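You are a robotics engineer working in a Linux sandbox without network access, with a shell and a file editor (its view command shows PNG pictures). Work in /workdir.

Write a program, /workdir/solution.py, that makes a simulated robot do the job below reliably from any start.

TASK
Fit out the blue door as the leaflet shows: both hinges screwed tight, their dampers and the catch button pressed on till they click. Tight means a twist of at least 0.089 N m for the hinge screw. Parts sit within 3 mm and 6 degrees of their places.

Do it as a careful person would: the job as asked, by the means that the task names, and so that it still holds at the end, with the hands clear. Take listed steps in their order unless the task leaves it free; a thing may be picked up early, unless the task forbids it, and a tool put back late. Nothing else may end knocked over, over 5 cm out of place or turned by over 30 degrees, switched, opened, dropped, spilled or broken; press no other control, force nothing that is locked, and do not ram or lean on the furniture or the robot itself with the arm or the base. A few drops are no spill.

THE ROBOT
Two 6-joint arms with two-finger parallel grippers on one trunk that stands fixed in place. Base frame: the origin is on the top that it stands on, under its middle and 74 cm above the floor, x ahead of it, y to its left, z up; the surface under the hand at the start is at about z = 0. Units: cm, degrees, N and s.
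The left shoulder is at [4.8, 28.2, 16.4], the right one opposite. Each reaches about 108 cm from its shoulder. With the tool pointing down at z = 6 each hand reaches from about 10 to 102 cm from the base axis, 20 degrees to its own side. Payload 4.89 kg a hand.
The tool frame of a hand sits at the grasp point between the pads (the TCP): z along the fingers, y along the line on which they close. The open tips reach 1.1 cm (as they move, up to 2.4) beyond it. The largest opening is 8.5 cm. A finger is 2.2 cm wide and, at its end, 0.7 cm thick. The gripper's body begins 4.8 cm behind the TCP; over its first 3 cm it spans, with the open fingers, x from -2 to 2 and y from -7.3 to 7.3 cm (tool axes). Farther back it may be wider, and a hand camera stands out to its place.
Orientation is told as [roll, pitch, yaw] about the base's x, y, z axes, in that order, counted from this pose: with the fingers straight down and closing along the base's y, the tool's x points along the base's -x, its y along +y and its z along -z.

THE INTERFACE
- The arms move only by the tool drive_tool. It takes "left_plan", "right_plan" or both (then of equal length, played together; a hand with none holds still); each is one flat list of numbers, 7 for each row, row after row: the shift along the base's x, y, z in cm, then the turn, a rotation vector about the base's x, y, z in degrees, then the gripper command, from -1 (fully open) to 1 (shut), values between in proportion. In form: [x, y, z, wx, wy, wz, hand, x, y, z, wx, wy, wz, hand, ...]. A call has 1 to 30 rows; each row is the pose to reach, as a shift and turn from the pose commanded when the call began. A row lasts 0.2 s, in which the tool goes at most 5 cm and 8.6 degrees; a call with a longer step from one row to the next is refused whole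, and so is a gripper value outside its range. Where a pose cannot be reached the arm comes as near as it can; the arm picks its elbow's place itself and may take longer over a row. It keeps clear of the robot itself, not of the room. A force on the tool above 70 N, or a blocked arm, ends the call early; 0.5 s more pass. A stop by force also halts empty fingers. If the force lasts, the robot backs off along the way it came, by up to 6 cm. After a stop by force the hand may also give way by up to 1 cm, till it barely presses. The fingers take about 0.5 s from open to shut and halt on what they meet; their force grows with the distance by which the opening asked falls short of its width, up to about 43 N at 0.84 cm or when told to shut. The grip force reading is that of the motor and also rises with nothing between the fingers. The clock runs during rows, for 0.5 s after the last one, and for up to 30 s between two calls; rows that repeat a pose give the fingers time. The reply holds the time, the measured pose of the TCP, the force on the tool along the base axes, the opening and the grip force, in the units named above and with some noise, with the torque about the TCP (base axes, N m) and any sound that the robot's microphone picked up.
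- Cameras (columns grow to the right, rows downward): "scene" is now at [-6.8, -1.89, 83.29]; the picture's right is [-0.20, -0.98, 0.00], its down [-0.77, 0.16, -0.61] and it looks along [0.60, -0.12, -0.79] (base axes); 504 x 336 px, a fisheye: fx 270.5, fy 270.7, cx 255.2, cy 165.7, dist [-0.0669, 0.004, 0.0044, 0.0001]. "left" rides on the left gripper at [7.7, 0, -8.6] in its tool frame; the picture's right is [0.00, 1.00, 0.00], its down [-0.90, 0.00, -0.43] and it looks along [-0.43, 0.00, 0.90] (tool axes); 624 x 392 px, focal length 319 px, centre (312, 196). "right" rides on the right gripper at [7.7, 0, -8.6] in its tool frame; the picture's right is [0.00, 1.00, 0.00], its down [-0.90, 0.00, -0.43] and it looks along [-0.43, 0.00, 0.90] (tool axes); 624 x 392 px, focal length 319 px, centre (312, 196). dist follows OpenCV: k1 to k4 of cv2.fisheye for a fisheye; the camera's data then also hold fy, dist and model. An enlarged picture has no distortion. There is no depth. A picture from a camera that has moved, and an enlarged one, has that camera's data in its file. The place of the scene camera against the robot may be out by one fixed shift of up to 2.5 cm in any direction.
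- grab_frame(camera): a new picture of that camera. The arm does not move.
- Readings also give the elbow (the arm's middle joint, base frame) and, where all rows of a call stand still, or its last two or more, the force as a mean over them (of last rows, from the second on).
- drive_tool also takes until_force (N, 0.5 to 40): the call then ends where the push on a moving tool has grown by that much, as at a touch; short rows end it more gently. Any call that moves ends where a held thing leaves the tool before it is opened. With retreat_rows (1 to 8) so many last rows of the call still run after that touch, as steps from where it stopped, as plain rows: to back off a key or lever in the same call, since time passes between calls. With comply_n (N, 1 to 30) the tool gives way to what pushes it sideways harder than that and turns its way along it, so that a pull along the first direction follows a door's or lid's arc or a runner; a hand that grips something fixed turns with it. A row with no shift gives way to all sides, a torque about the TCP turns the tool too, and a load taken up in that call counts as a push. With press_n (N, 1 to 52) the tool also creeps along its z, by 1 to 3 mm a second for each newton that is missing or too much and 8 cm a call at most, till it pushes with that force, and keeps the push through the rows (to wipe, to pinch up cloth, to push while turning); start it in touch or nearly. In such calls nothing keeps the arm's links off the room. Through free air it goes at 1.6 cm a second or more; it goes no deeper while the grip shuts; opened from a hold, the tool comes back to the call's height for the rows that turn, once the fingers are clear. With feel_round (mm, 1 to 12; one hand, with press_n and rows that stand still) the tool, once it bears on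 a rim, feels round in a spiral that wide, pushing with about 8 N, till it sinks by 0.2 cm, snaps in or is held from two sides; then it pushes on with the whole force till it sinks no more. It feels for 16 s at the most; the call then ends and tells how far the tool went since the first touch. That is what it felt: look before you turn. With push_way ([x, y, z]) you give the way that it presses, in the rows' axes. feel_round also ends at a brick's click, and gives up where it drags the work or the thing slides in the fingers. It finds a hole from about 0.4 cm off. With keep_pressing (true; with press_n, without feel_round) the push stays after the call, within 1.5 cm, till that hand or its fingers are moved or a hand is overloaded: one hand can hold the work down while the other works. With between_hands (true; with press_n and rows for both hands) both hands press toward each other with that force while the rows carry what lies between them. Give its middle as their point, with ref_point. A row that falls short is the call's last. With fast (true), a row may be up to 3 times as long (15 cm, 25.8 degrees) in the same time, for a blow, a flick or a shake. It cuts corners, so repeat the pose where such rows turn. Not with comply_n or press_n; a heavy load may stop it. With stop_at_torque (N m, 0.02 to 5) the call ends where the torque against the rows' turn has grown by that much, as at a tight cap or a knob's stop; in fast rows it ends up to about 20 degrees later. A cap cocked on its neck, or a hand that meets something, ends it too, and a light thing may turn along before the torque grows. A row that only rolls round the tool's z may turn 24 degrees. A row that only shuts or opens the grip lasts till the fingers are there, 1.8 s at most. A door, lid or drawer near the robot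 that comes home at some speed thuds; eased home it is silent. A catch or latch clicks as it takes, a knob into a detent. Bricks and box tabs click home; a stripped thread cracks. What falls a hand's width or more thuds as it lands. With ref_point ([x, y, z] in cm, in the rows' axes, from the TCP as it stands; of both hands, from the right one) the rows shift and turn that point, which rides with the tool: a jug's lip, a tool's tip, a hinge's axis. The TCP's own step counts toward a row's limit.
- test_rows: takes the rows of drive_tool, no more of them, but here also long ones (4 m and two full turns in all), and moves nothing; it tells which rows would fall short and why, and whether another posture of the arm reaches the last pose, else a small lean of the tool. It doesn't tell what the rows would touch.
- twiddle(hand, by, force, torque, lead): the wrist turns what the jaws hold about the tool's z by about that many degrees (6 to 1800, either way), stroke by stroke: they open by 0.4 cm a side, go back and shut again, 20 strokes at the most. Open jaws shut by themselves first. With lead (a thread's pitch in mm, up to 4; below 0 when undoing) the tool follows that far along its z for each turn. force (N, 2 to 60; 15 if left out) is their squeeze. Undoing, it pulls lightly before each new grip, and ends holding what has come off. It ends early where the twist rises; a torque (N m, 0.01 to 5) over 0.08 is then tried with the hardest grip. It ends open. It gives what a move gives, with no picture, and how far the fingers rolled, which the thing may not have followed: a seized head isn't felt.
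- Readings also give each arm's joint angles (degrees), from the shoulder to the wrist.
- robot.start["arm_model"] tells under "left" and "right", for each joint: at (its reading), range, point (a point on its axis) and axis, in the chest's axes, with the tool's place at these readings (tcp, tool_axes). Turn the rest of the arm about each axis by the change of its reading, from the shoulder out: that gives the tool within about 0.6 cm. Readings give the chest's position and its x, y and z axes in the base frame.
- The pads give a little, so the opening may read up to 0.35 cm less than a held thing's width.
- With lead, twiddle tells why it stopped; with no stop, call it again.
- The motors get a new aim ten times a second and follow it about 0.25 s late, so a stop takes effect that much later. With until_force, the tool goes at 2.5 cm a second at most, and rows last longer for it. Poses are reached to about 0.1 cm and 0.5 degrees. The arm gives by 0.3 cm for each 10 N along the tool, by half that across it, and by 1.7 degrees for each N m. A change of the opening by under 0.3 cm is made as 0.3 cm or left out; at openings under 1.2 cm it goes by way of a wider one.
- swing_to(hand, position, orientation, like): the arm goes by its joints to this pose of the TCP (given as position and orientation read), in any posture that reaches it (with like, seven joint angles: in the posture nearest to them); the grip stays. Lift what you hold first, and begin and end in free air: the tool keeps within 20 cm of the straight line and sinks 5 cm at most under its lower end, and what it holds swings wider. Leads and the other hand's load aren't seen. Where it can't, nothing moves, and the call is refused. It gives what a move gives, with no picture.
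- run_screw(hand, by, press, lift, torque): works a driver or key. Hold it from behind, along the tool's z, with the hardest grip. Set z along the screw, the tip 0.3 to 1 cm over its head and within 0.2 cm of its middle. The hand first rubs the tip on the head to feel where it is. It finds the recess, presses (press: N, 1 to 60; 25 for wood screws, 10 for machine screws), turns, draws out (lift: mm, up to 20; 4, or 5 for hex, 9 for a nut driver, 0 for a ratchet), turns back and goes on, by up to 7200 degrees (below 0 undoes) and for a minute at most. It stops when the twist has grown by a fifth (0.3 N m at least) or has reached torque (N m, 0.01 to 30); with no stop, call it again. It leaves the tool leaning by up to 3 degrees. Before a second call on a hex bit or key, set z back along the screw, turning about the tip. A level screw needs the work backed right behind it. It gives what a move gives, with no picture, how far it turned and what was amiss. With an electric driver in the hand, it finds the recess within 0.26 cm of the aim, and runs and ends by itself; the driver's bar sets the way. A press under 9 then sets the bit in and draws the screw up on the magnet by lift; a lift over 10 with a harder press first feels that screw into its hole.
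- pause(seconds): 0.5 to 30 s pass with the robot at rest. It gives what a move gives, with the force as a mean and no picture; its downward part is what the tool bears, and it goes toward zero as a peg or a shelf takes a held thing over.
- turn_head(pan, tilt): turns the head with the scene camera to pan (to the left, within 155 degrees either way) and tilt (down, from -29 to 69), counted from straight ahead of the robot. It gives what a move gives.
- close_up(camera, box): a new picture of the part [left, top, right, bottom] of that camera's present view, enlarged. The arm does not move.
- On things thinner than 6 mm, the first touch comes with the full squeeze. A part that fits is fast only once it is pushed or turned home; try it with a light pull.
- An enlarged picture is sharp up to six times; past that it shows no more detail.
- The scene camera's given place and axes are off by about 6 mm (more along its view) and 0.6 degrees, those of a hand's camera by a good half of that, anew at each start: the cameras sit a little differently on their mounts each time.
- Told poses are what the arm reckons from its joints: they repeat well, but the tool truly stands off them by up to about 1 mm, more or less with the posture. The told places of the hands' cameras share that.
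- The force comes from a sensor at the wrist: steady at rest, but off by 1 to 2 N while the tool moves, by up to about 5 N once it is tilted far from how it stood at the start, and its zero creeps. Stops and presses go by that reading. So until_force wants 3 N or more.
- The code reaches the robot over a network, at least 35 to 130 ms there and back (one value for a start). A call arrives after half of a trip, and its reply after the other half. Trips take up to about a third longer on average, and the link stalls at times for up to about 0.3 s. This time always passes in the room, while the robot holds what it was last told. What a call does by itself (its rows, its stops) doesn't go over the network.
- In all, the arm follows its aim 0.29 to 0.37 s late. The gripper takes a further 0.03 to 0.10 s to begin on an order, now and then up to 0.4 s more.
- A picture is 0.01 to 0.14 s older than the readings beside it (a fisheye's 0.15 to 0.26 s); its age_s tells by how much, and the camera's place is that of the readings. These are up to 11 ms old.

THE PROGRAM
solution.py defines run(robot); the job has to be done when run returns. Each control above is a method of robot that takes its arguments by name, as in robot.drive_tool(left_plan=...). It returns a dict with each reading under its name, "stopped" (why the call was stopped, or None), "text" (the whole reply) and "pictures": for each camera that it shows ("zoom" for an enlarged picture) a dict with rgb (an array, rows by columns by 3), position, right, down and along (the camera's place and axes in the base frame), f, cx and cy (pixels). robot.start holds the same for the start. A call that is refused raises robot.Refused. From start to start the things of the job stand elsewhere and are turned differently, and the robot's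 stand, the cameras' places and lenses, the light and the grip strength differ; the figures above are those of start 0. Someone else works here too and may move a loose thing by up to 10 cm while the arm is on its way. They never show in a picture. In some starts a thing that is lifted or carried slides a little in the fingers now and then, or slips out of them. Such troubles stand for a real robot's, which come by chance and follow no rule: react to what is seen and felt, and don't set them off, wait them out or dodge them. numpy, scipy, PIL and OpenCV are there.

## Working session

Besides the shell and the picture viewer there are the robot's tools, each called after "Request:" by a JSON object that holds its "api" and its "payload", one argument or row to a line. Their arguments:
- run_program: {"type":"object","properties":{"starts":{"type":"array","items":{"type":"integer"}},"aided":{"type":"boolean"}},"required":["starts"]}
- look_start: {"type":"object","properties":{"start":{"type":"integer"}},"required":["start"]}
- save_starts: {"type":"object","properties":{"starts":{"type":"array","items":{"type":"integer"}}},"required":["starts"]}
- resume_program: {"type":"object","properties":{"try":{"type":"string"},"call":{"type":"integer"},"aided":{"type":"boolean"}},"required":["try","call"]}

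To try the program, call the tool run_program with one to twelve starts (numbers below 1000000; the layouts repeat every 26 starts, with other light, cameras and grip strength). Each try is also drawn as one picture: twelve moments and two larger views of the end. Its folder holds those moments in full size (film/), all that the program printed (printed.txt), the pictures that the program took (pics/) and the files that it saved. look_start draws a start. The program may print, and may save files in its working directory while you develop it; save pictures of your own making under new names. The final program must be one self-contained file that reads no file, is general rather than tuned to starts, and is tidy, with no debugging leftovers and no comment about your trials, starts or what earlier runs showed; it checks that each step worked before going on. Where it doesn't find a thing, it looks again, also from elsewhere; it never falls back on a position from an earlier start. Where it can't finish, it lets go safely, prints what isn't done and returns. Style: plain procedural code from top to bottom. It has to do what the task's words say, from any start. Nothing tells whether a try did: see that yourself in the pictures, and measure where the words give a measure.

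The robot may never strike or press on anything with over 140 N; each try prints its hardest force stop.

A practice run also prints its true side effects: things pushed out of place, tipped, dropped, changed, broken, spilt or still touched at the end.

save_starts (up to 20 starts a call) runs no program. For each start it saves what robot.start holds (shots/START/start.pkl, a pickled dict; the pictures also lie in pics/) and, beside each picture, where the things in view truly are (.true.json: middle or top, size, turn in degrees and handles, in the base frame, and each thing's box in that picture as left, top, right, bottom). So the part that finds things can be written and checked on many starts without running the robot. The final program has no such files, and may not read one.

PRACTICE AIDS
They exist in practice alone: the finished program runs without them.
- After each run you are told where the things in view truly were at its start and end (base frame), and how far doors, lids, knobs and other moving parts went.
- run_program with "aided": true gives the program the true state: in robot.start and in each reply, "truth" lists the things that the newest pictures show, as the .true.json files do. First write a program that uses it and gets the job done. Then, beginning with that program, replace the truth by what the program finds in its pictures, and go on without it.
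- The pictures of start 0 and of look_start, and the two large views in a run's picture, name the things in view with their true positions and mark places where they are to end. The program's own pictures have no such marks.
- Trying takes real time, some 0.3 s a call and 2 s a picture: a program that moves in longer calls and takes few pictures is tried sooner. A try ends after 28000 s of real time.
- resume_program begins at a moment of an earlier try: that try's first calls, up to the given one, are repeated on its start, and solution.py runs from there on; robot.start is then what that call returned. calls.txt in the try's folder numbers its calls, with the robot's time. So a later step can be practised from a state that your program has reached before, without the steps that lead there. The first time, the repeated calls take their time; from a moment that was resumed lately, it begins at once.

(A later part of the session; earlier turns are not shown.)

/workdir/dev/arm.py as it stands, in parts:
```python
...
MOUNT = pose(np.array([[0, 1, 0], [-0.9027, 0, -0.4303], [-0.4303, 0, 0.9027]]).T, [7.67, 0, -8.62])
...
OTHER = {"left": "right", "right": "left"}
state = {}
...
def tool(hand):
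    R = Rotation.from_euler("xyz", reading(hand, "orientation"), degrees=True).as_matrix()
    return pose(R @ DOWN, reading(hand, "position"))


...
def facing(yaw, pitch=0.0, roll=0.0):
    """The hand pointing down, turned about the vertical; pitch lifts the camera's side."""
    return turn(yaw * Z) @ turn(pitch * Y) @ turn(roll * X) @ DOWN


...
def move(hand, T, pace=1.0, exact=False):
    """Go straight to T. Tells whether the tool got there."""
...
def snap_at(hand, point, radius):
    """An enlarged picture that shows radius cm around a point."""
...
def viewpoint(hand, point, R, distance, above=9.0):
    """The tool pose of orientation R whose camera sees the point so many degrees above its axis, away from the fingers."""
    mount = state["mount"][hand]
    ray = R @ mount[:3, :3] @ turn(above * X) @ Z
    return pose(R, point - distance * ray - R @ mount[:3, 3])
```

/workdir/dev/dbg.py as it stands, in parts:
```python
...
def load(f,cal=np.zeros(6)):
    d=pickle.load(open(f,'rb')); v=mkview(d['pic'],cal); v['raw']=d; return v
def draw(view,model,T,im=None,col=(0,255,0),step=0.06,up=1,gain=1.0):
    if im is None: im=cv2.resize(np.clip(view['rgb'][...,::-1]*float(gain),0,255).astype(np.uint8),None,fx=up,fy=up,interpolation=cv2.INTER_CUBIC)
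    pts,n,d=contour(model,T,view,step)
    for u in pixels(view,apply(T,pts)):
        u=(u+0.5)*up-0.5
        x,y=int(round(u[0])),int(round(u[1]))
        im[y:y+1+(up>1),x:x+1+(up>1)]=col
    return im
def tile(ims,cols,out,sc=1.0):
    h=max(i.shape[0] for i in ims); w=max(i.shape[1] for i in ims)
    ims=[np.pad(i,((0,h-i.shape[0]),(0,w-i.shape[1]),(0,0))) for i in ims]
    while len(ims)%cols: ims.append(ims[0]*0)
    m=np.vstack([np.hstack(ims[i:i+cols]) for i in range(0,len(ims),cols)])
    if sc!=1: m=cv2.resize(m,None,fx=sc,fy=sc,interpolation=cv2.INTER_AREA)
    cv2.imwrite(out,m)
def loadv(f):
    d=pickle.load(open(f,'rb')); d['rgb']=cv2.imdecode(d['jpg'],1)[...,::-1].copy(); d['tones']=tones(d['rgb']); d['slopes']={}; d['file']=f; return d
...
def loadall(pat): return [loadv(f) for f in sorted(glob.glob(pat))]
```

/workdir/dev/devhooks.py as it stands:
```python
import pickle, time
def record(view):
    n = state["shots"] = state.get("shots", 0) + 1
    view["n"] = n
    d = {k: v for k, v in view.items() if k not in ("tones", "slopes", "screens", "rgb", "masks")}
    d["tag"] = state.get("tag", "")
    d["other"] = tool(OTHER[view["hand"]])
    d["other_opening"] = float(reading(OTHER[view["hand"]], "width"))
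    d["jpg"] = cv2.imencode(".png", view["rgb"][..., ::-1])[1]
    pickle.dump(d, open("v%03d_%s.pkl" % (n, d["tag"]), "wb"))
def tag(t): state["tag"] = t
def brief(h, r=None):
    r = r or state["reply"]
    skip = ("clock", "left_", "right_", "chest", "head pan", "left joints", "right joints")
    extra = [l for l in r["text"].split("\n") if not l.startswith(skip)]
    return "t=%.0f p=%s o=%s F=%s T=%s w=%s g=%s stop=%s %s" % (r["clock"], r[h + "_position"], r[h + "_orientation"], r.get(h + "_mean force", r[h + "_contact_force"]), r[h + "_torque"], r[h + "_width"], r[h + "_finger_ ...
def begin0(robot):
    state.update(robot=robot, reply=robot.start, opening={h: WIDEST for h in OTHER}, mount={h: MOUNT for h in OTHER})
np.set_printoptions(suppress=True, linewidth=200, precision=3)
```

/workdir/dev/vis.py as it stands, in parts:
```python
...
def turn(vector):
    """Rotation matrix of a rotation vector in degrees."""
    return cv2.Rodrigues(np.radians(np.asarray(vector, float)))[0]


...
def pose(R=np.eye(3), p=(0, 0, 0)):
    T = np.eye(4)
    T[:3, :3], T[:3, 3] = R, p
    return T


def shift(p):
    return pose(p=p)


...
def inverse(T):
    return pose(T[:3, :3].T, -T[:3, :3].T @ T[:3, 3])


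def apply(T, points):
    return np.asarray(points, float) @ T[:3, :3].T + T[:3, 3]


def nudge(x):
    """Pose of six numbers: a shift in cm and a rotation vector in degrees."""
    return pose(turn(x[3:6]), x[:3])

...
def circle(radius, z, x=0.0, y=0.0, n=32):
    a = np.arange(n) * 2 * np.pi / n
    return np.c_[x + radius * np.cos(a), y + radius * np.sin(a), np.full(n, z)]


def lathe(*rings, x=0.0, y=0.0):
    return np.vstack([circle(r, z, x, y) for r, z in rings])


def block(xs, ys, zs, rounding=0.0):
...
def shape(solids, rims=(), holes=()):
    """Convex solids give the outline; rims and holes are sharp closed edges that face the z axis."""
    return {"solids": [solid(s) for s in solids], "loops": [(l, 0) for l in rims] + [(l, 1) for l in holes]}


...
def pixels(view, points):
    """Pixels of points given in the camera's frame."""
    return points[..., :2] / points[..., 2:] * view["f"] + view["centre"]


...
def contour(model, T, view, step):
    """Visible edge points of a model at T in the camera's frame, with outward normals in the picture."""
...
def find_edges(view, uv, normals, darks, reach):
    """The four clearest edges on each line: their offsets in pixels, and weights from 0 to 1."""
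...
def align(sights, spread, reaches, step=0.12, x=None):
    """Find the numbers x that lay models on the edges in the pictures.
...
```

View /tmp/a.png

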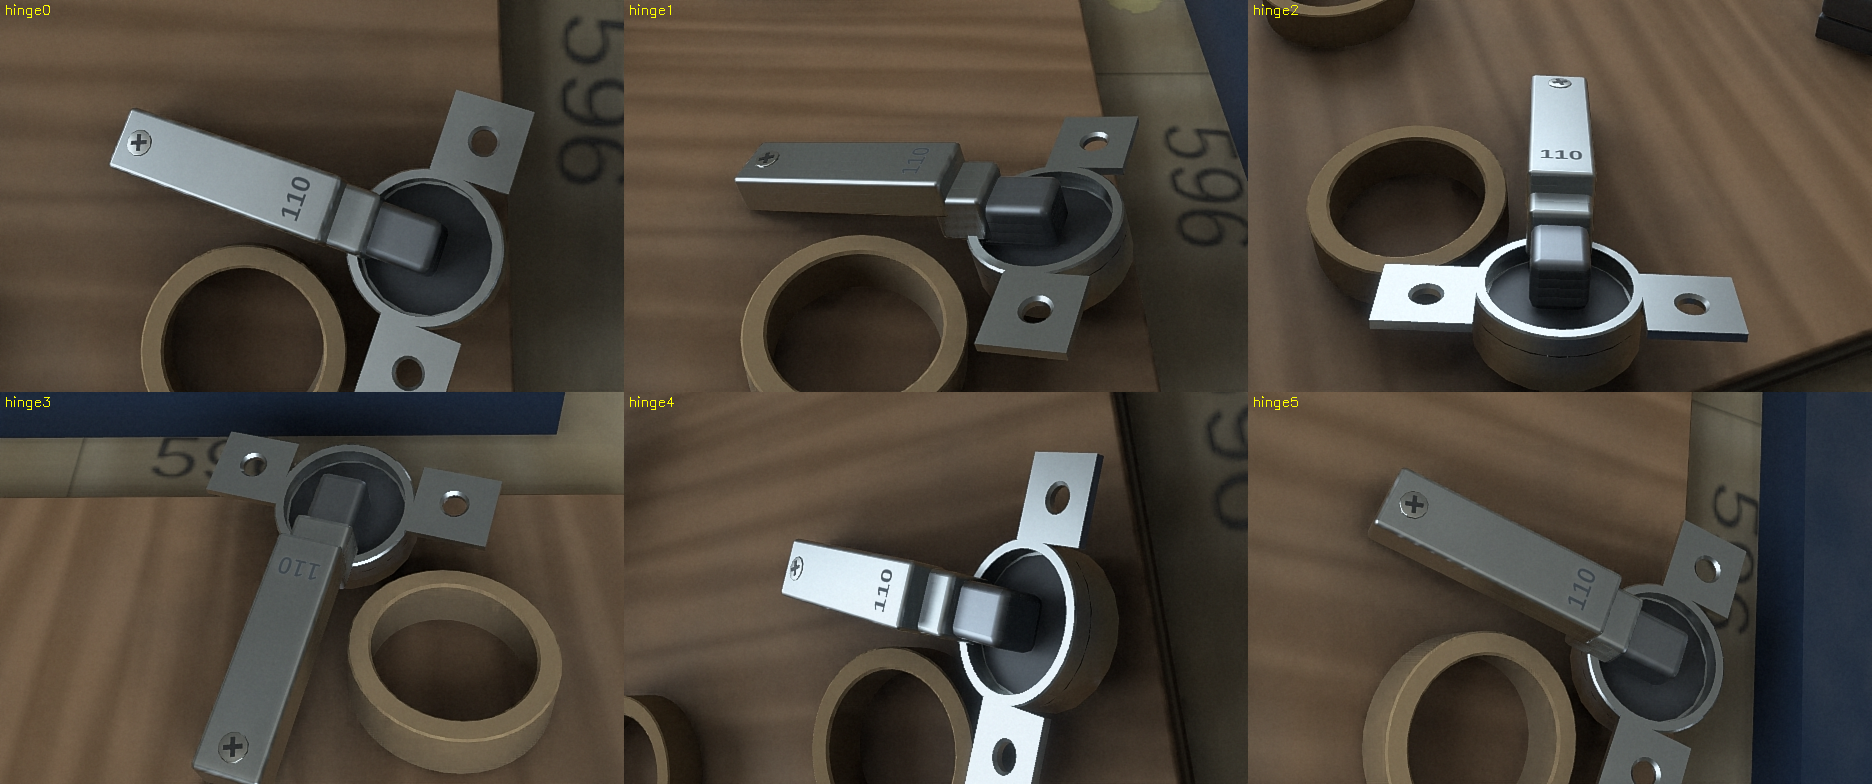

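View /tmp/b.png

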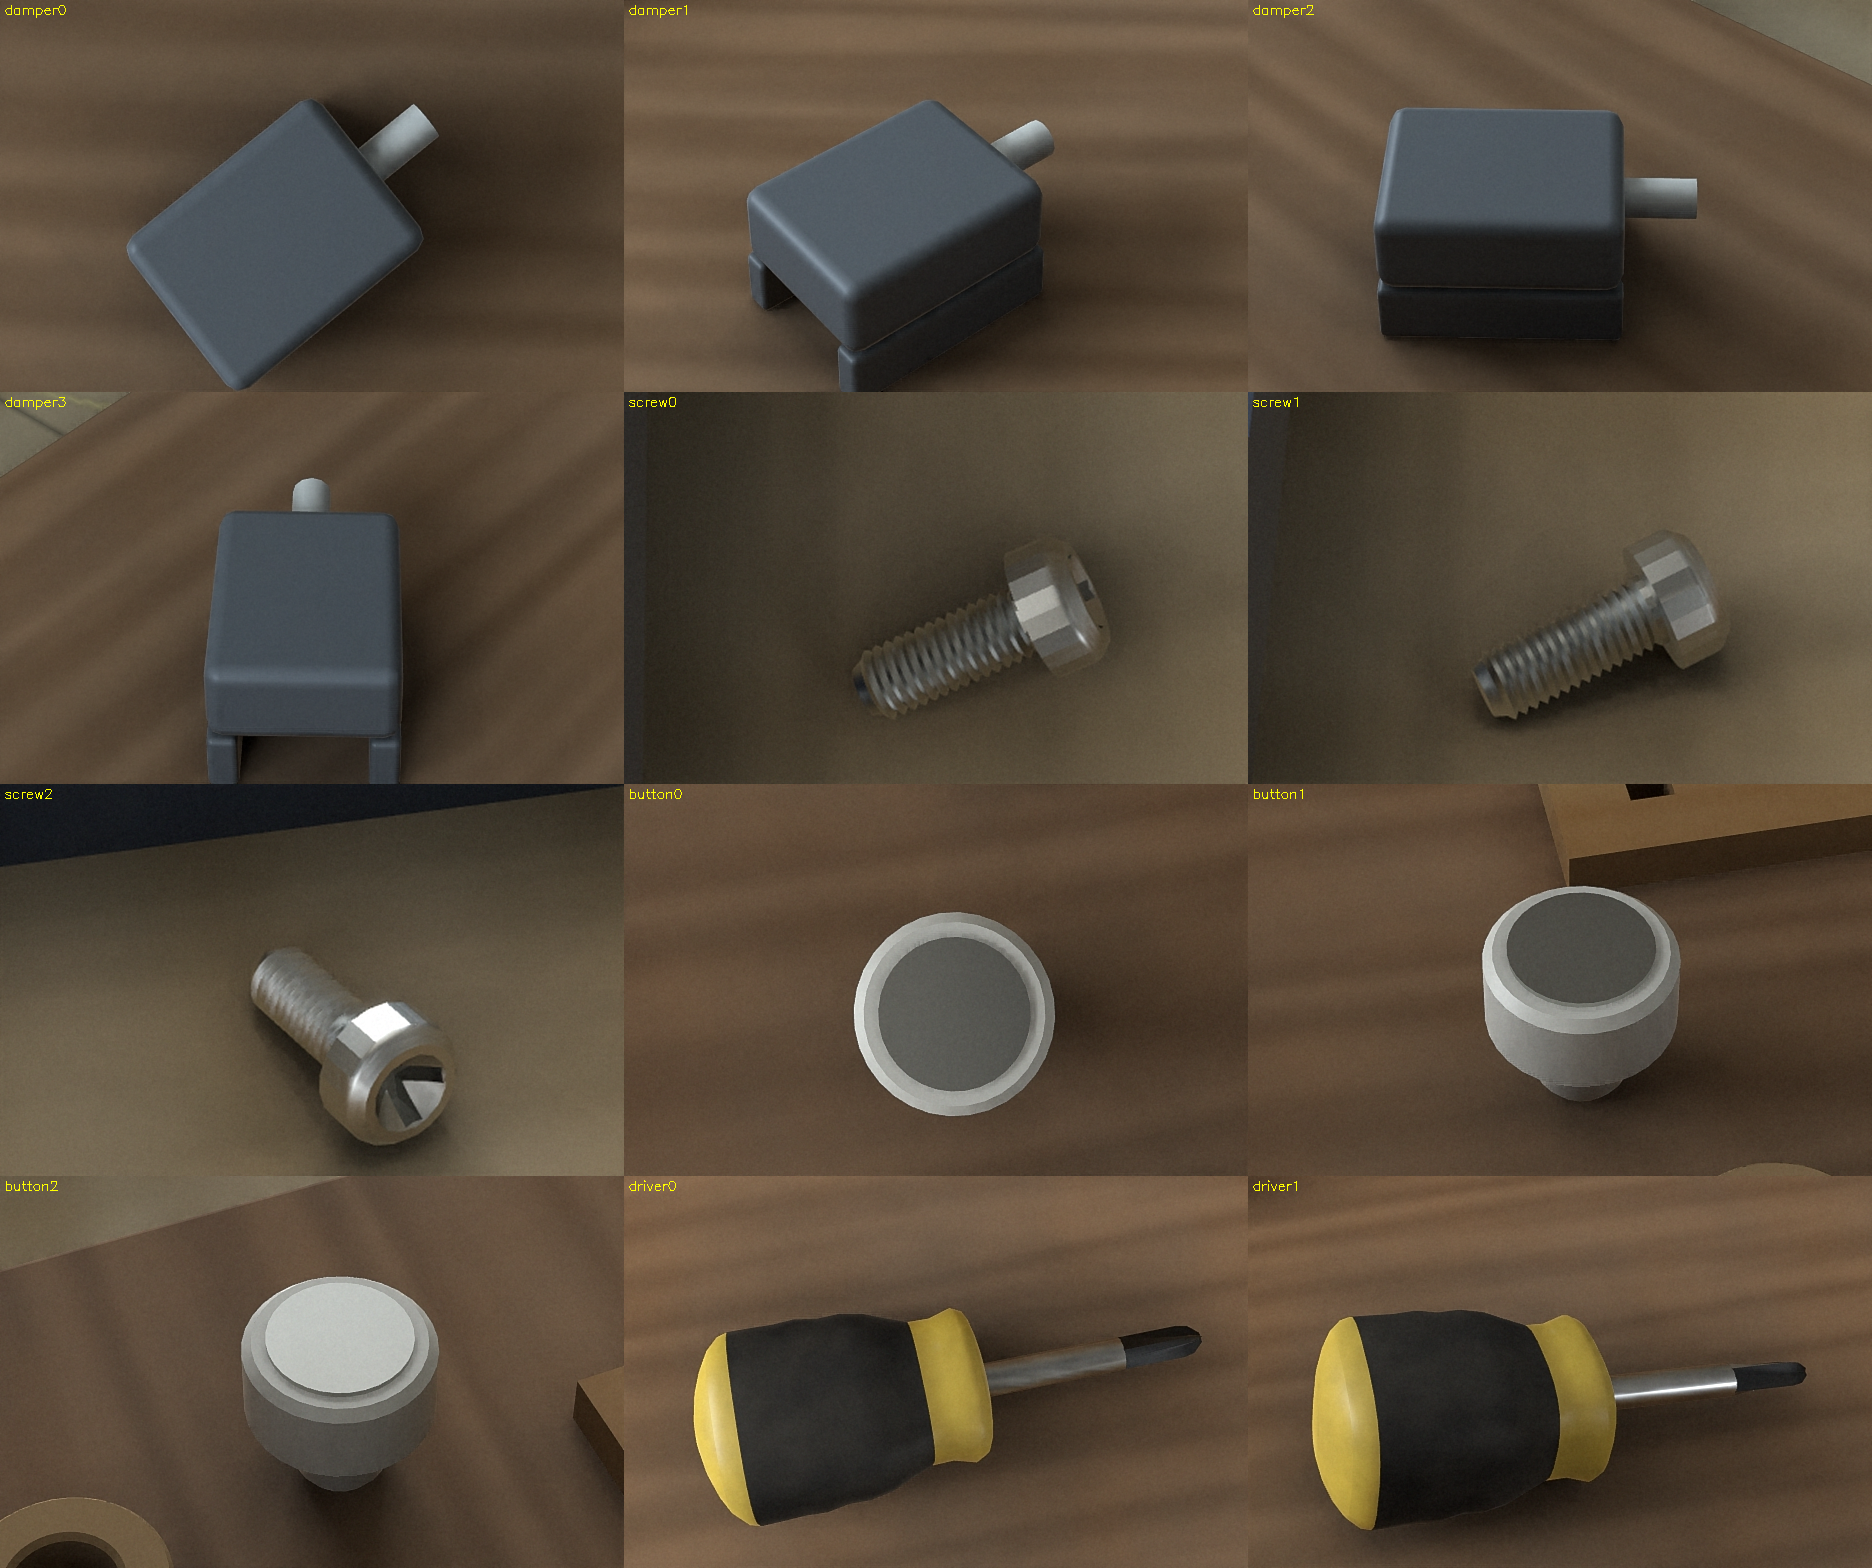

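View /tmp/c.png

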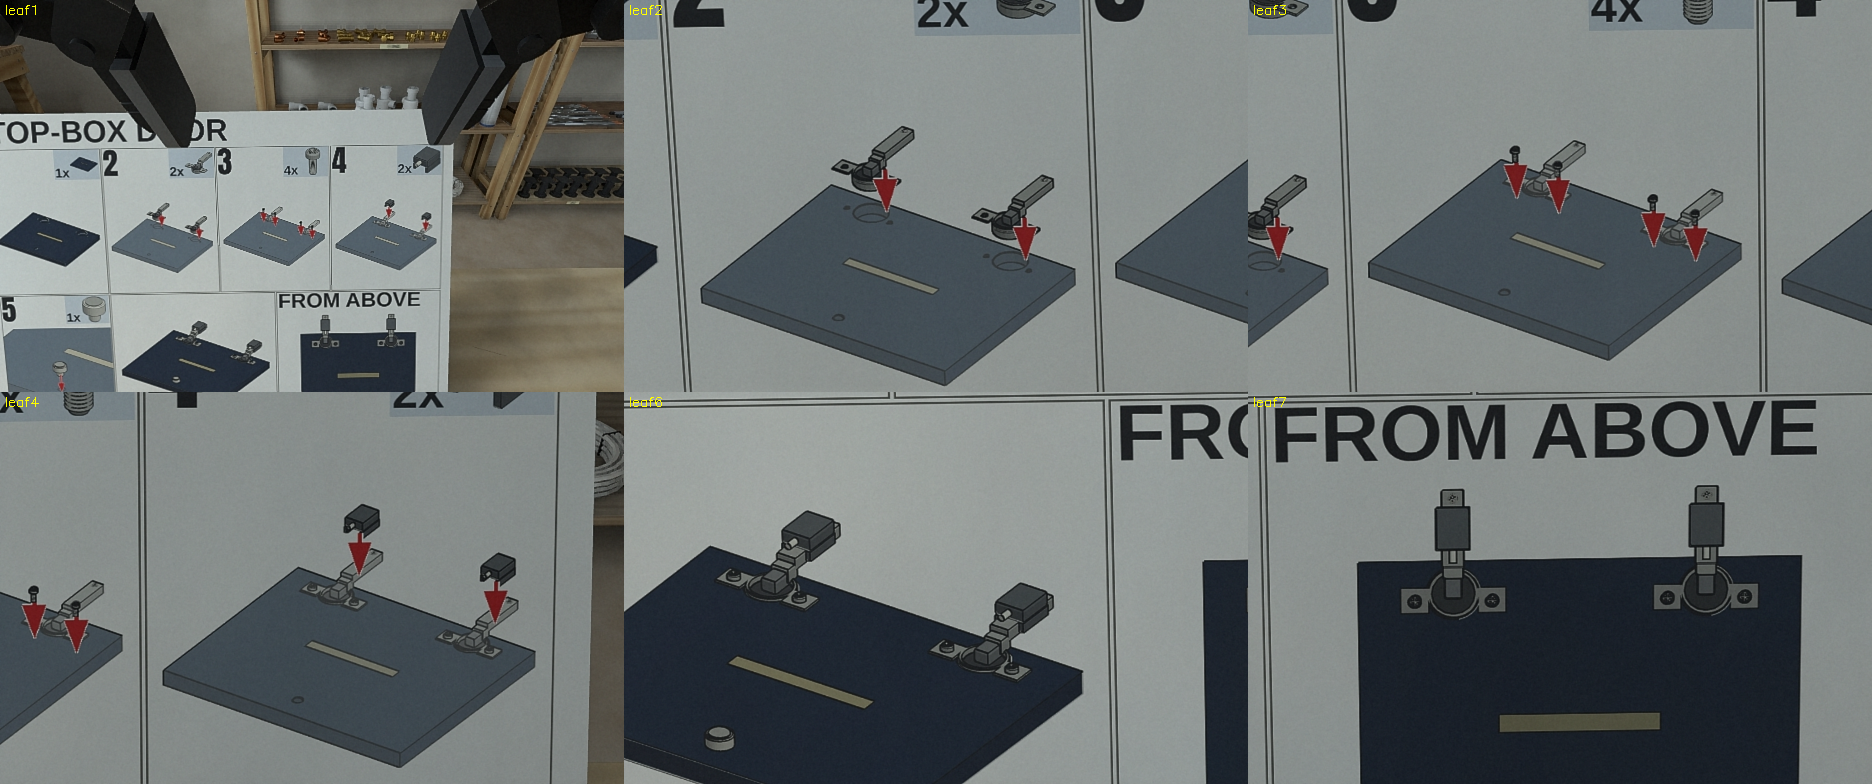

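```bash
cd /workdir/dev; cat > e6.py <<'EOF'
def run(robot):
    begin0(robot)
    state['mount']={'right':MOUNT@nudge(np.array([0.152,0.417,-0.259,0.303,0.305,0.288])),'left':MOUNT@nudge(np.array([-0.108,0.203,0.247,0.047,0.055,0.412]))}
    for h in OTHER:
        T=tool(h); T[2,3]=37; move(h,T)
    move('left',pose(facing(0),[36,32,33])); move('right',pose(facing(0),[44,-34,33]))
    def orbit(h,name,P,rad,views):
        tag(name)
        for yaw,pitch,dist in views:
            T=viewpoint(h,np.array(P),facing(yaw,pitch),dist,12)
            if T[2,3]<8: print('low',name,yaw,pitch,T[:3,3]); 
            up=tool(h); up[2,3]=max(up[2,3],16); move(h,up)
            A=T.copy(); A[2,3]=max(A[2,3],16)
            if not move(h,A): print('fail',name,yaw,pitch); continue
            T[2,3]=max(T[2,3],7.5)
            if not move(h,T): print('fail2',name,yaw,pitch); continue
            snap_at(h,np.array(P),rad)
    V=[(0,13,22),(0,-20,22),(0,-45,24),(70,-25,22),(70,-50,24),(150,-20,22),(150,-45,24),(-110,-20,22),(-110,-45,24),(-20,-45,24),(-60,-30,22)]
    orbit('left','hinge',[31.6,23.2,1.9],4.8,V)
    orbit('left','damper',[43.4,26.8,1.9],2.3,[(0,13,22),(38,-20,22),(38,-50,24),(128,-20,22),(128,-50,24),(-52,-20,22),(-52,-50,24),(-142,-25,24),(-142,-50,24)])
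    orbit('left','hinge2',[38.5,40.8,1.7],4.8,[(0,13,22),(50,-30,22),(140,-30,22),(140,-50,24),(-130,-30,22),(-40,-30,22)])
    move('left',pose(facing(0),[36,32,33]))
    orbit('right','button',[40.3,-26.1,1.9],1.6,[(0,13,20),(0,-25,22),(90,-50,24),(-90,-55,24),(0,-55,24)])
    orbit('right','screw',[48.1,-40.2,1.2],1.2,[(0,13,18),(78,-25,18),(-12,-30,18),(-102,-30,18),(168,-30,18),(78,-55,22)])
    orbit('right','rack',[45,-32,2],7,[(0,13,24),(0,-25,24),(90,-25,24),(-90,-25,24)])
    orbit('right','bhole',[27,0,1.8],1.6,[(0,13,18),(0,-25,18),(90,-25,18),(-90,-25,18)])
    orbit('right','cup',[45.75,-8.5,1.8],3,[(0,13,18),(0,-25,18),(90,-25,18),(-90,-25,18)])
EOF
cat vis.py arm.py devhooks.py e6.py > ../solution.py
```

```text
(no output)
```

Request:
{"api": "run_program", "payload": {
  "starts": [0],
  "aided": true
}}

```text
start 0: the program ran to its end; ended at 353 s after 204 calls; force stops 0; side effects: none; picture: runs/011_start0/film.png
truly, at the start (base frame, cm): top-box door middle [36.0, 0.0, 0.9], turned -90.0 degrees; concealed hinge middle [38.5, 40.8, 1.7], turned -39.0 degrees; concealed hinge middle [31.6, 23.2, 1.9], turned -20.0 degrees; hinge screw middle [43.1, -17.2, 0.4], turned 114.0 degrees; hinge screw middle [53.5, -16.6, 0.4], turned 103.0 degrees; hinge screw middle [48.1, -40.2, 1.2], turned -12.0 degrees; soft-close damper middle [50.0, 33.4, 1.4], turned 24.0 degrees; soft-close damper middle [43.4, 26.8, 1.9], turned 38.0 degrees; hinge leaflet middle [63.6, 40.4, 13.3], turned -89.0 degrees; screw parts board middle [36.4, -33.7, 1.0], turned -79.0 degrees; hinge parts board middle [36.0, 29.5, 1.1], turned -90.0 degrees; stubby screwdriver middle [30.8, -36.3, 2.6], turned -79.0 degrees
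truly, at the end (base frame, cm): top-box door middle [36.0, 0.0, 0.9], turned -90.0 degrees; concealed hinge middle [38.5, 40.8, 1.7], turned -39.0 degrees; concealed hinge middle [31.6, 23.2, 1.9], turned -20.0 degrees; hinge screw middle [38.1, -17.0, 0.4], turned 42.0 degrees; hinge screw middle [43.1, -17.2, 0.4], turned 114.0 degrees; hinge screw middle [53.5, -16.6, 0.4], turned 103.0 degrees; hinge screw middle [48.1, -40.2, 1.2], turned -12.0 degrees; soft-close damper middle [50.0, 33.4, 1.4], turned 24.0 degrees; soft-close damper middle [43.4, 26.8, 1.9], turned 38.0 degrees; catch button middle [40.3, -26.1, 1.9], turned 87.0 degrees; screw parts board middle [36.4, -33.7, 1.0], turned -79.0 degrees; stubby screwdriver middle [30.8, -36.3, 2.6], turned -79.0 degrees; hinge parts board middle [36.0, 29.5, 1.1], turned -90.0 degrees; hinge leaflet middle [66.3, 40.5, 13.3], turned -91.0 degrees
fail hinge 0 -45
fail hinge -20 -45
fail button 0 -55
fail screw 168 -30
```

```bash
cd /workdir/dev; cat > show.py <<'EOF'
import sys,os
from dbg import *
out=sys.argv[1]; cols=int(sys.argv[2]); fs=sys.argv[3:]
ims=[]
for f in fs:
    v=loadv(f); im=np.clip(v['rgb'][...,::-1]*float(os.environ.get('GAIN',1.3)),0,255).astype(np.uint8)
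    if not os.environ.get('NOFLIP'): im=np.ascontiguousarray(im[::-1,::-1])
    cv2.putText(im,os.path.basename(f)[:-4],(4,14),0,0.45,(0,255,255),1); ims.append(im)
tile(ims,cols,out,float(os.environ.get('SC',1)))
EOF
python3 show.py /tmp/a.png 3 ../runs/011_start0/v*_hinge.pkl; python3 show.py /tmp/b.png 3 ../runs/011_start0/v*_damper.pkl;
```

```text
(no output)
```

View /tmp/a.png

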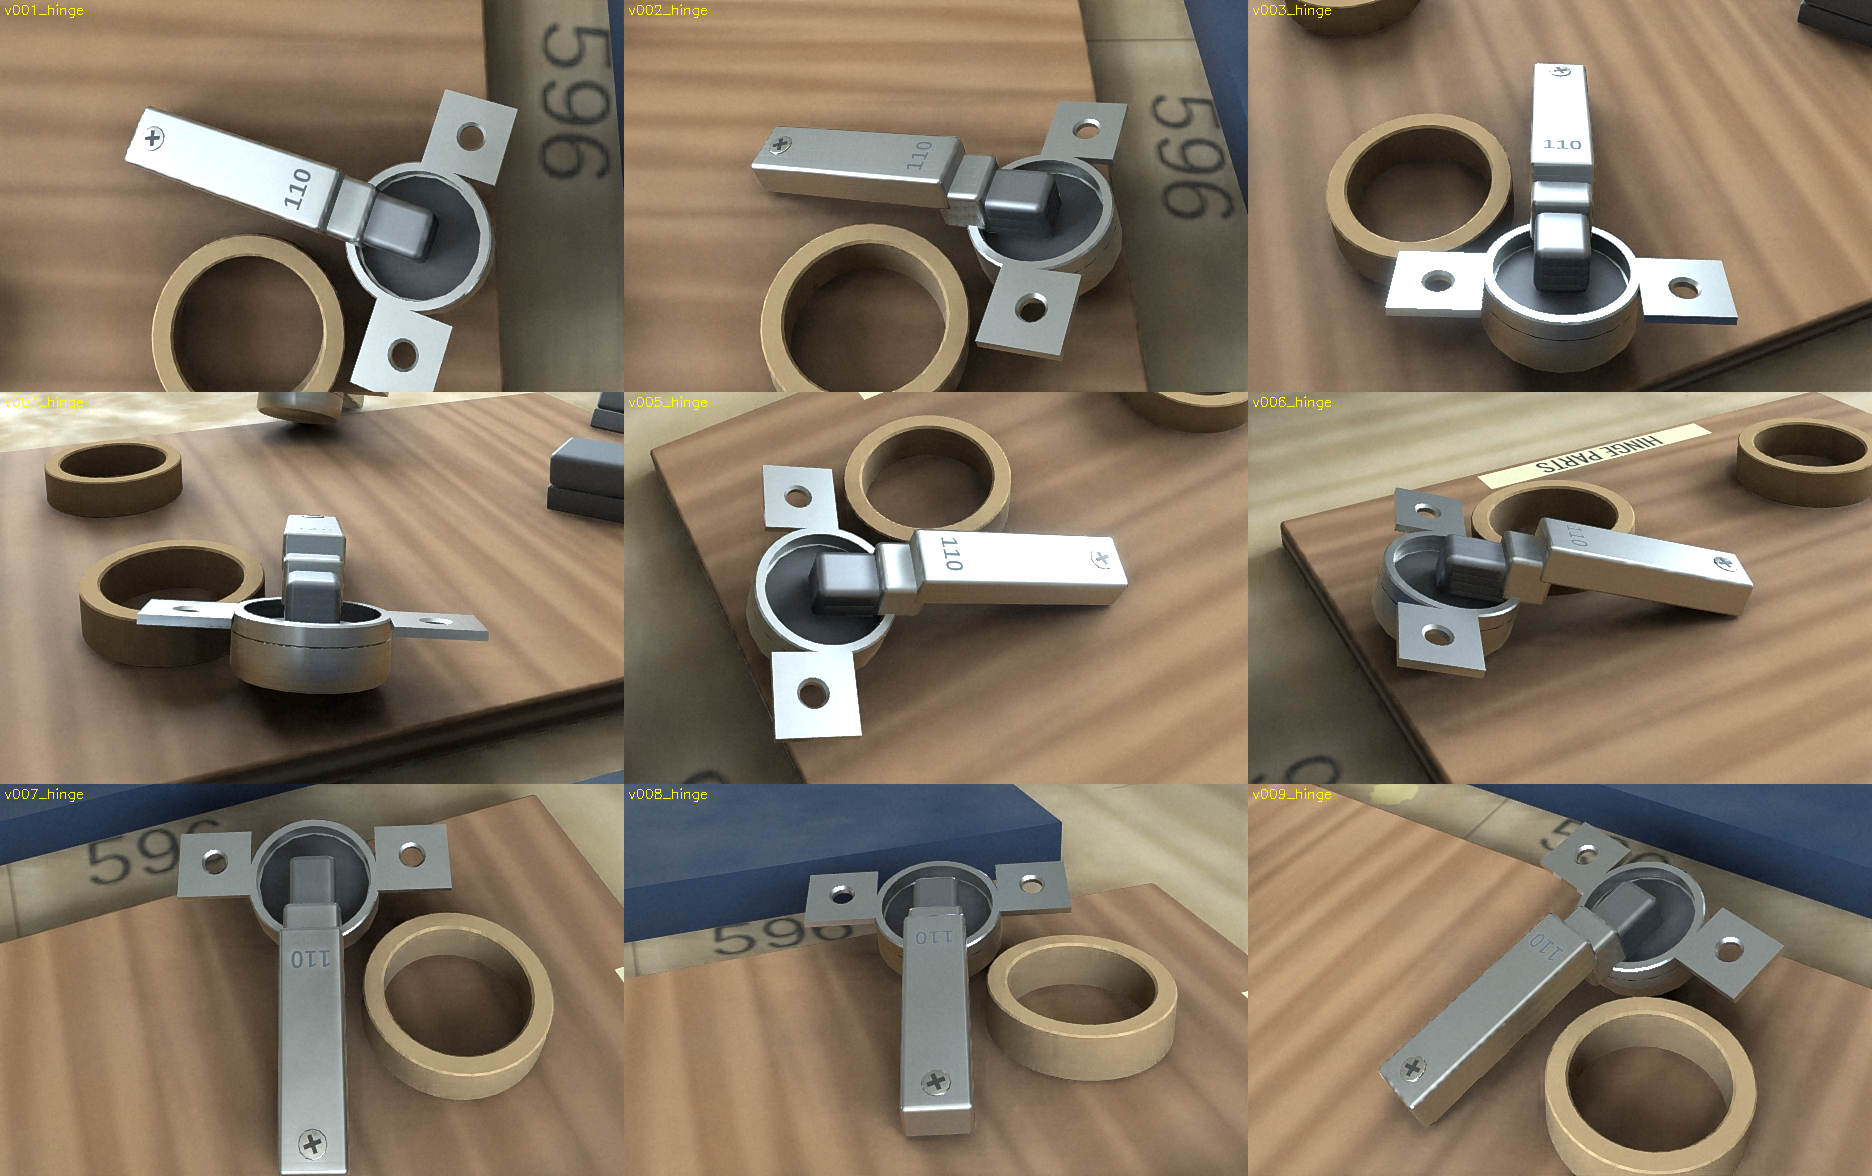

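```bash
cd /workdir/dev; cat > meas.py <<'EOF'
from dbg import *
def score(model,T,views,w=0.03):
    tot=0;n=0
    for v in views:
        Tc=inverse(v['camera'])@T
        p,nr,d=contour(model,Tc,v,0.04)
        if not len(p): continue
        s=apply(Tc,p); uv=pixels(v,s); sc=np.median(s[:,2])/v['f']
        o,wt=find_edges(v,uv,nr,d,max(3*w/sc,3))
        tot+=(wt*np.exp(-0.5*(o*sc/w)**2)).max(1).sum()-0.25*len(p); n+=len(p)
    return tot
def fit(model,T,views,reaches,spread=(1,1,1,10,10,10),step=0.05):
    x,sh=align([(model,v,lambda x,v:inverse(v['camera'])@T@nudge(x)) for v in views],spread,reaches,step=step)
    return T@nudge(x),sh
def tune(make,P,T,views,keys,span=0.15,n=7,w=0.03):
    for k in keys:
        c=P[k]+np.linspace(-span,span,2*n+1)
        s=[score(make({**P,k:x}),T,views,w) for x in c]
        P[k]=round(float(c[int(np.argmax(s))]),3)
    return P
def overlay(model,T,views,out,cols=3,gain=1.2):
    tile([np.ascontiguousarray(draw(v,model,inverse(v['camera'])@T,gain=gain,col=(0,0,255),step=0.04)[::-1,::-1]) for v in views],cols,out)
EOF
cat > m_hinge.py <<'EOF'
from meas import *
vs=loadall('../runs/011_start0/v*_hinge.pkl')
P=dict(r=1.72,bot=-1.15,top=0.2,ri=1.5,fx0=-1.45,fx1=0.35,fy0=1.65,fy1=3.55,ft=0.2,hr=0.3,kx0=-0.3,kx1=1.3,ky=0.55,kz=0.9,sx0=1.2,sx1=2.2,sy=0.62,sz0=0.3,sz1=1.25,ax0=2.0,ax1=7.15,ay=0.7,az0=0.75,az1=1.65,cx=6.55,cr=0.28,ar=0.1,kr=0.2,ch=0.1)
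def make(P):
    g=type('g',(),P)
    sol=[lathe((g.r-g.ch,g.bot),(g.r,g.bot+g.ch),(g.r,g.top))]+[block((g.fx0,g.fx1),sorted((s*g.fy0,s*g.fy1)),(0,g.ft)) for s in(-1,1)]
    sol+=[block((g.kx0,g.kx1),(-g.ky,g.ky),(-0.3,g.kz),max(g.kr,0.01)),block((g.sx0,g.sx1),(-g.sy,g.sy),(g.sz0,g.sz1),0.15),block((g.ax0,g.ax1),(-g.ay,g.ay),(g.az0,g.az1),max(g.ar,0.01))]
    m=shape(sol,rims=[circle(g.ri,g.top),circle(g.cr,g.az1+0.02,g.cx)]+[circle(g.hr,g.ft,-0.55,s*2.6) for s in(-1,1)]); m['sunk']=0.05
    return m
R=turn([0,0,70])@turn([0,18,0])
T=pose(R,[31.6,23.2,1.9])@shift([-2.72,0,-0.25])
T,sh=fit(make(P),T,vs,[1,.7,.5,.3,.2,.12]); print(T,sh)
for it,(span,w) in enumerate([(0.3,0.06),(0.15,0.04),(0.07,0.02),(0.035,0.015)]):
    P=tune(make,P,T,vs,list(P),span,5 if it<2 else 7,w)
    T,sh=fit(make(P),T,vs,[.12,.08,.05]); print(P,sh)
print(T); pickle.dump(T,open('/tmp/Th.pkl','wb'))
overlay(make(P),T,vs,'/tmp/a.png')
EOF
time python3 m_hinge.py
```

```text
[[ 0.318 -0.934  0.16  30.692]
 [ 0.898  0.351  0.264 20.769]
 [-0.303  0.06   0.951  2.474]
 [ 0.     0.     0.     1.   ]] 0.5454541816921515
{'r': 1.72, 'bot': -1.15, 'top': 0.2, 'ri': 1.5, 'fx0': -1.45, 'fx1': 0.35, 'fy0': 1.65, 'fy1': 3.55, 'ft': 0.2, 'hr': 0.36, 'kx0': -0.42, 'kx1': 1.06, 'ky': 0.55, 'kz': 0.9, 'sx0': 1.08, 'sx1': 1.9, 'sy': 0.68, 'sz0': 0.6, 'sz1': 1.19, 'ax0': 1.88, 'ax1': 7.21, 'ay': 0.7, 'az0': 0.63, 'az1': 1.65, 'cx': 6.55, 'cr': 0.28, 'ar': 0.04, 'kr': 0.2, 'ch': 0.1} 0.36167139978940627
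{'r': 1.72, 'bot': -1.15, 'top': 0.17, 'ri': 1.5, 'fx0': -1.39, 'fx1': 0.38, 'fy0': 1.65, 'fy1': 3.55, 'ft': 0.23, 'hr': 0.36, 'kx0': -0.42, 'kx1': 1.06, 'ky': 0.58, 'kz': 0.9, 'sx0': 1.05, 'sx1': 1.87, 'sy': 0.68, 'sz0': 0.66, 'sz1': 1.22, 'ax0': 1.85, 'ax1': 7.18, 'ay': 0.7, 'az0': 0.66, 'az1': 1.65, 'cx': 6.58, 'cr': 0.31, 'ar': 0.04, 'kr': 0.17, 'ch': 0.1} 0.37684372758239165
{'r': 1.72, 'bot': -1.15, 'top': 0.2, 'ri': 1.49, 'fx0': -1.4, 'fx1': 0.39, 'fy0': 1.67, 'fy1': 3.55, 'ft': 0.22, 'hr': 0.35, 'kx0': -0.39, 'kx1': 1.06, 'ky': 0.56, 'kz': 0.92, 'sx0': 1.06, 'sx1': 1.85, 'sy': 0.67, 'sz0': 0.7, 'sz1': 1.22, 'ax0': 1.83, 'ax1': 7.19, 'ay': 0.7, 'az0': 0.63, 'az1': 1.66, 'cx': 6.6, 'cr': 0.31, 'ar': 0.05, 'kr': 0.18, 'ch': 0.1} 0.42281992633232296
{'r': 1.715, 'bot': -1.15, 'top': 0.195, 'ri': 1.49, 'fx0': -1.4, 'fx1': 0.395, 'fy0': 1.66, 'fy1': 3.555, 'ft': 0.215, 'hr': 0.35, 'kx0': -0.395, 'kx1': 1.085, 'ky': 0.555, 'kz': 0.925, 'sx0': 1.06, 'sx1': 1.85, 'sy': 0.665, 'sz0': 0.7, 'sz1': 1.22, 'ax0': 1.825, 'ax1': 7.18, 'ay': 0.7, 'az0': 0.63, 'az1': 1.665, 'cx': 6.595, 'cr': 0.305, 'ar': 0.055, 'kr': 0.18, 'ch': 0.095} 0.43302789604965564
[[ 0.318 -0.935  0.159 30.684]
 [ 0.898  0.351  0.265 20.743]
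 [-0.303  0.059  0.951  2.476]
 [ 0.     0.     0.     1.   ]]
real	3m32.236s
user	5m25.487s
sys	1m33.394s
```

View /tmp/a.png

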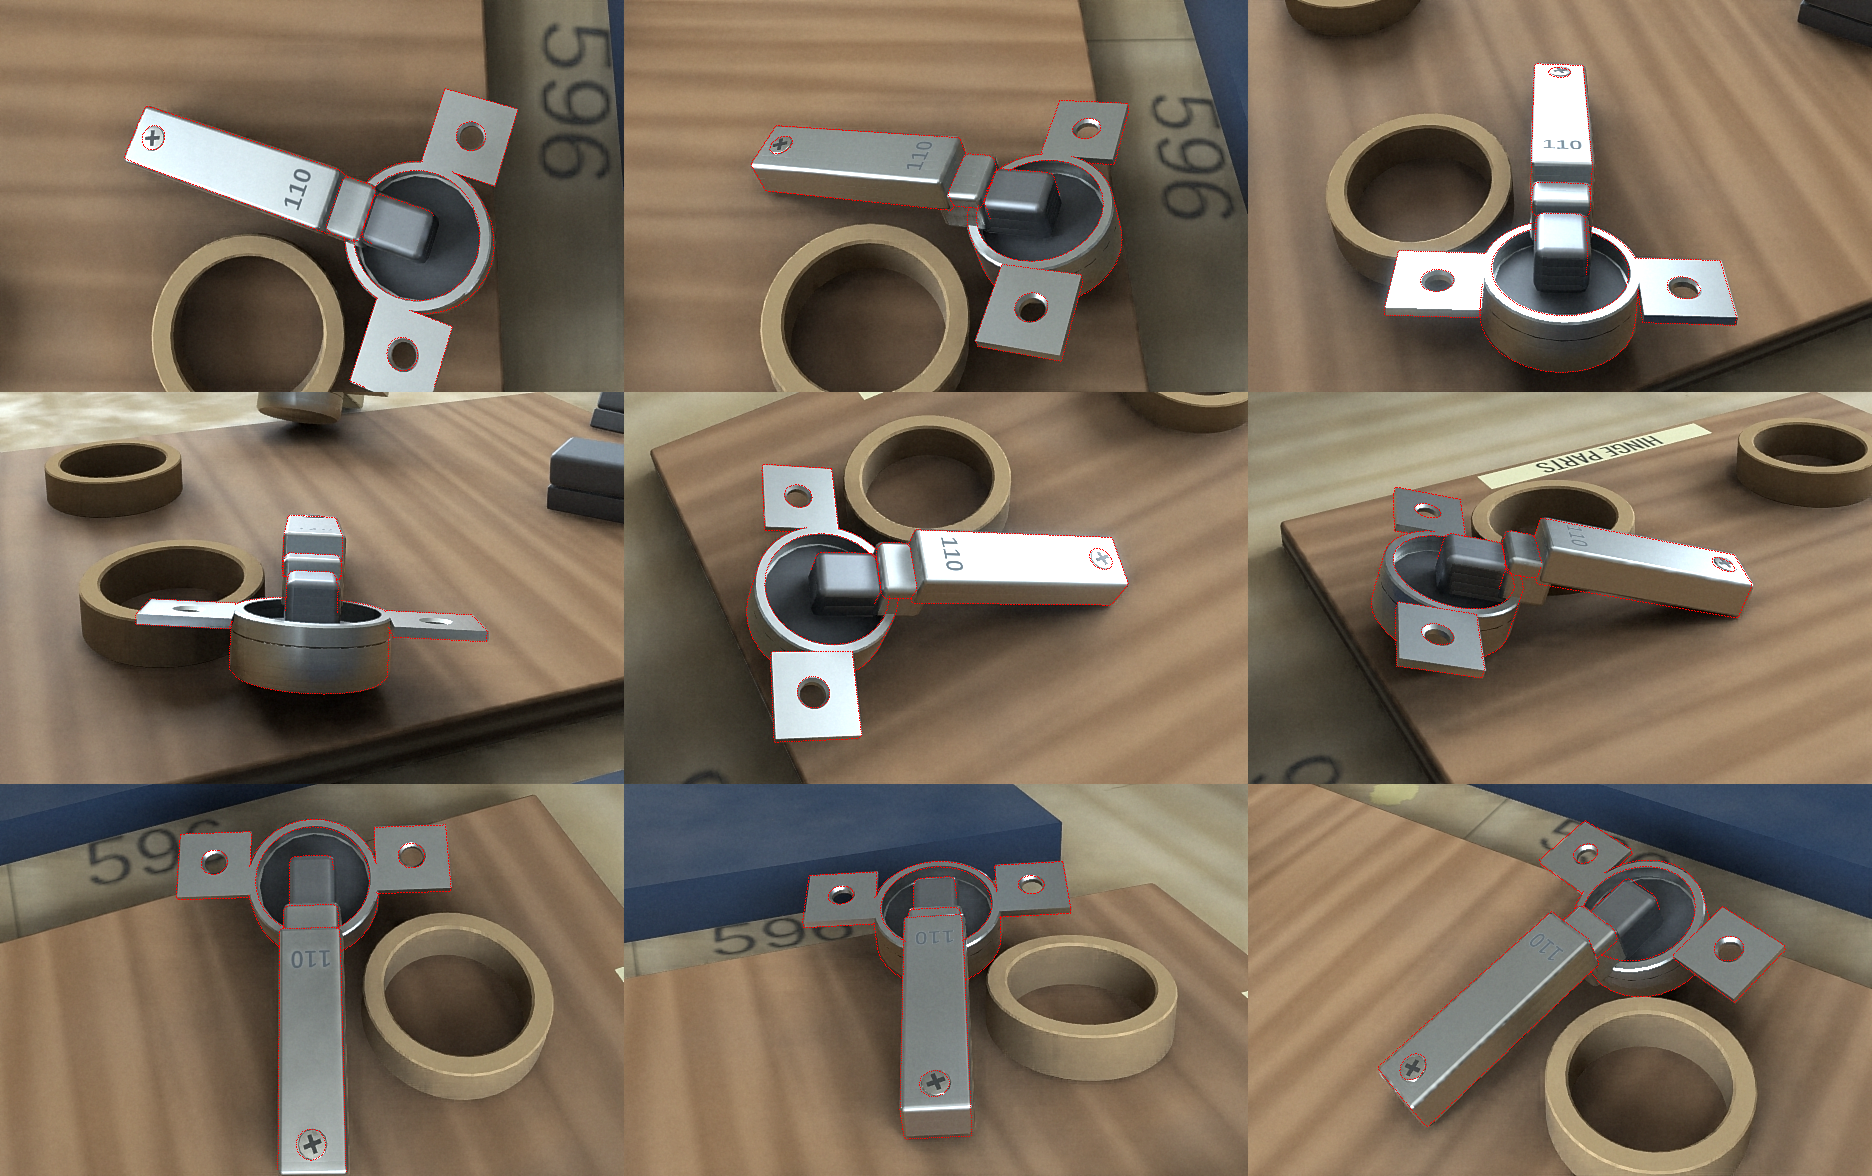

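```bash
cd /workdir/dev; export OMP_NUM_THREADS=1 OPENBLAS_NUM_THREADS=1; cat > m2.py <<'EOF'
from meas import *
vs=loadall('../runs/011_start0/v*_hinge.pkl'); T=pickle.load(open('/tmp/Th.pkl','rb'))
def make(P):
    g=type('g',(),P)
    m=shape([block((-1.4,.4),sorted((s*1.66,s*3.55)),(0,0.2)) for s in(-1,1)],rims=[circle(g.hr,g.z,g.hx,s*g.hy) for s in(-1,1)]); m['sunk']=0.3; return m
P=tune(make,dict(hr=.35,z=.2,hx=-.53,hy=2.6),T,vs,['hx','hy','hr','z','hx','hy','hr'],0.07,7,0.015);print(P)
P=tune(make,dict(hr=.27,z=.1,hx=-.53,hy=2.6),T,vs,['hx','hy','hr','z','hx','hy','hr'],0.04,8,0.015);print(P)
EOF
python3 m2.py; python3 show.py /tmp/a.png 3 ../runs/011_start0/v*_damper.pkl;  python3 show.py /tmp/b.png 3 ../runs/011_start0/v*_{button,screw}.pkl; python3 show.py /tmp/c.png 3 ../runs/011_start0/v*_{rack,bhole,cup}.pkl
```

```text
{'hr': 0.35, 'z': 0.21, 'hx': -0.55, 'hy': 2.6}
{'hr': 0.28, 'z': 0.125, 'hx': -0.555, 'hy': 2.6}
```

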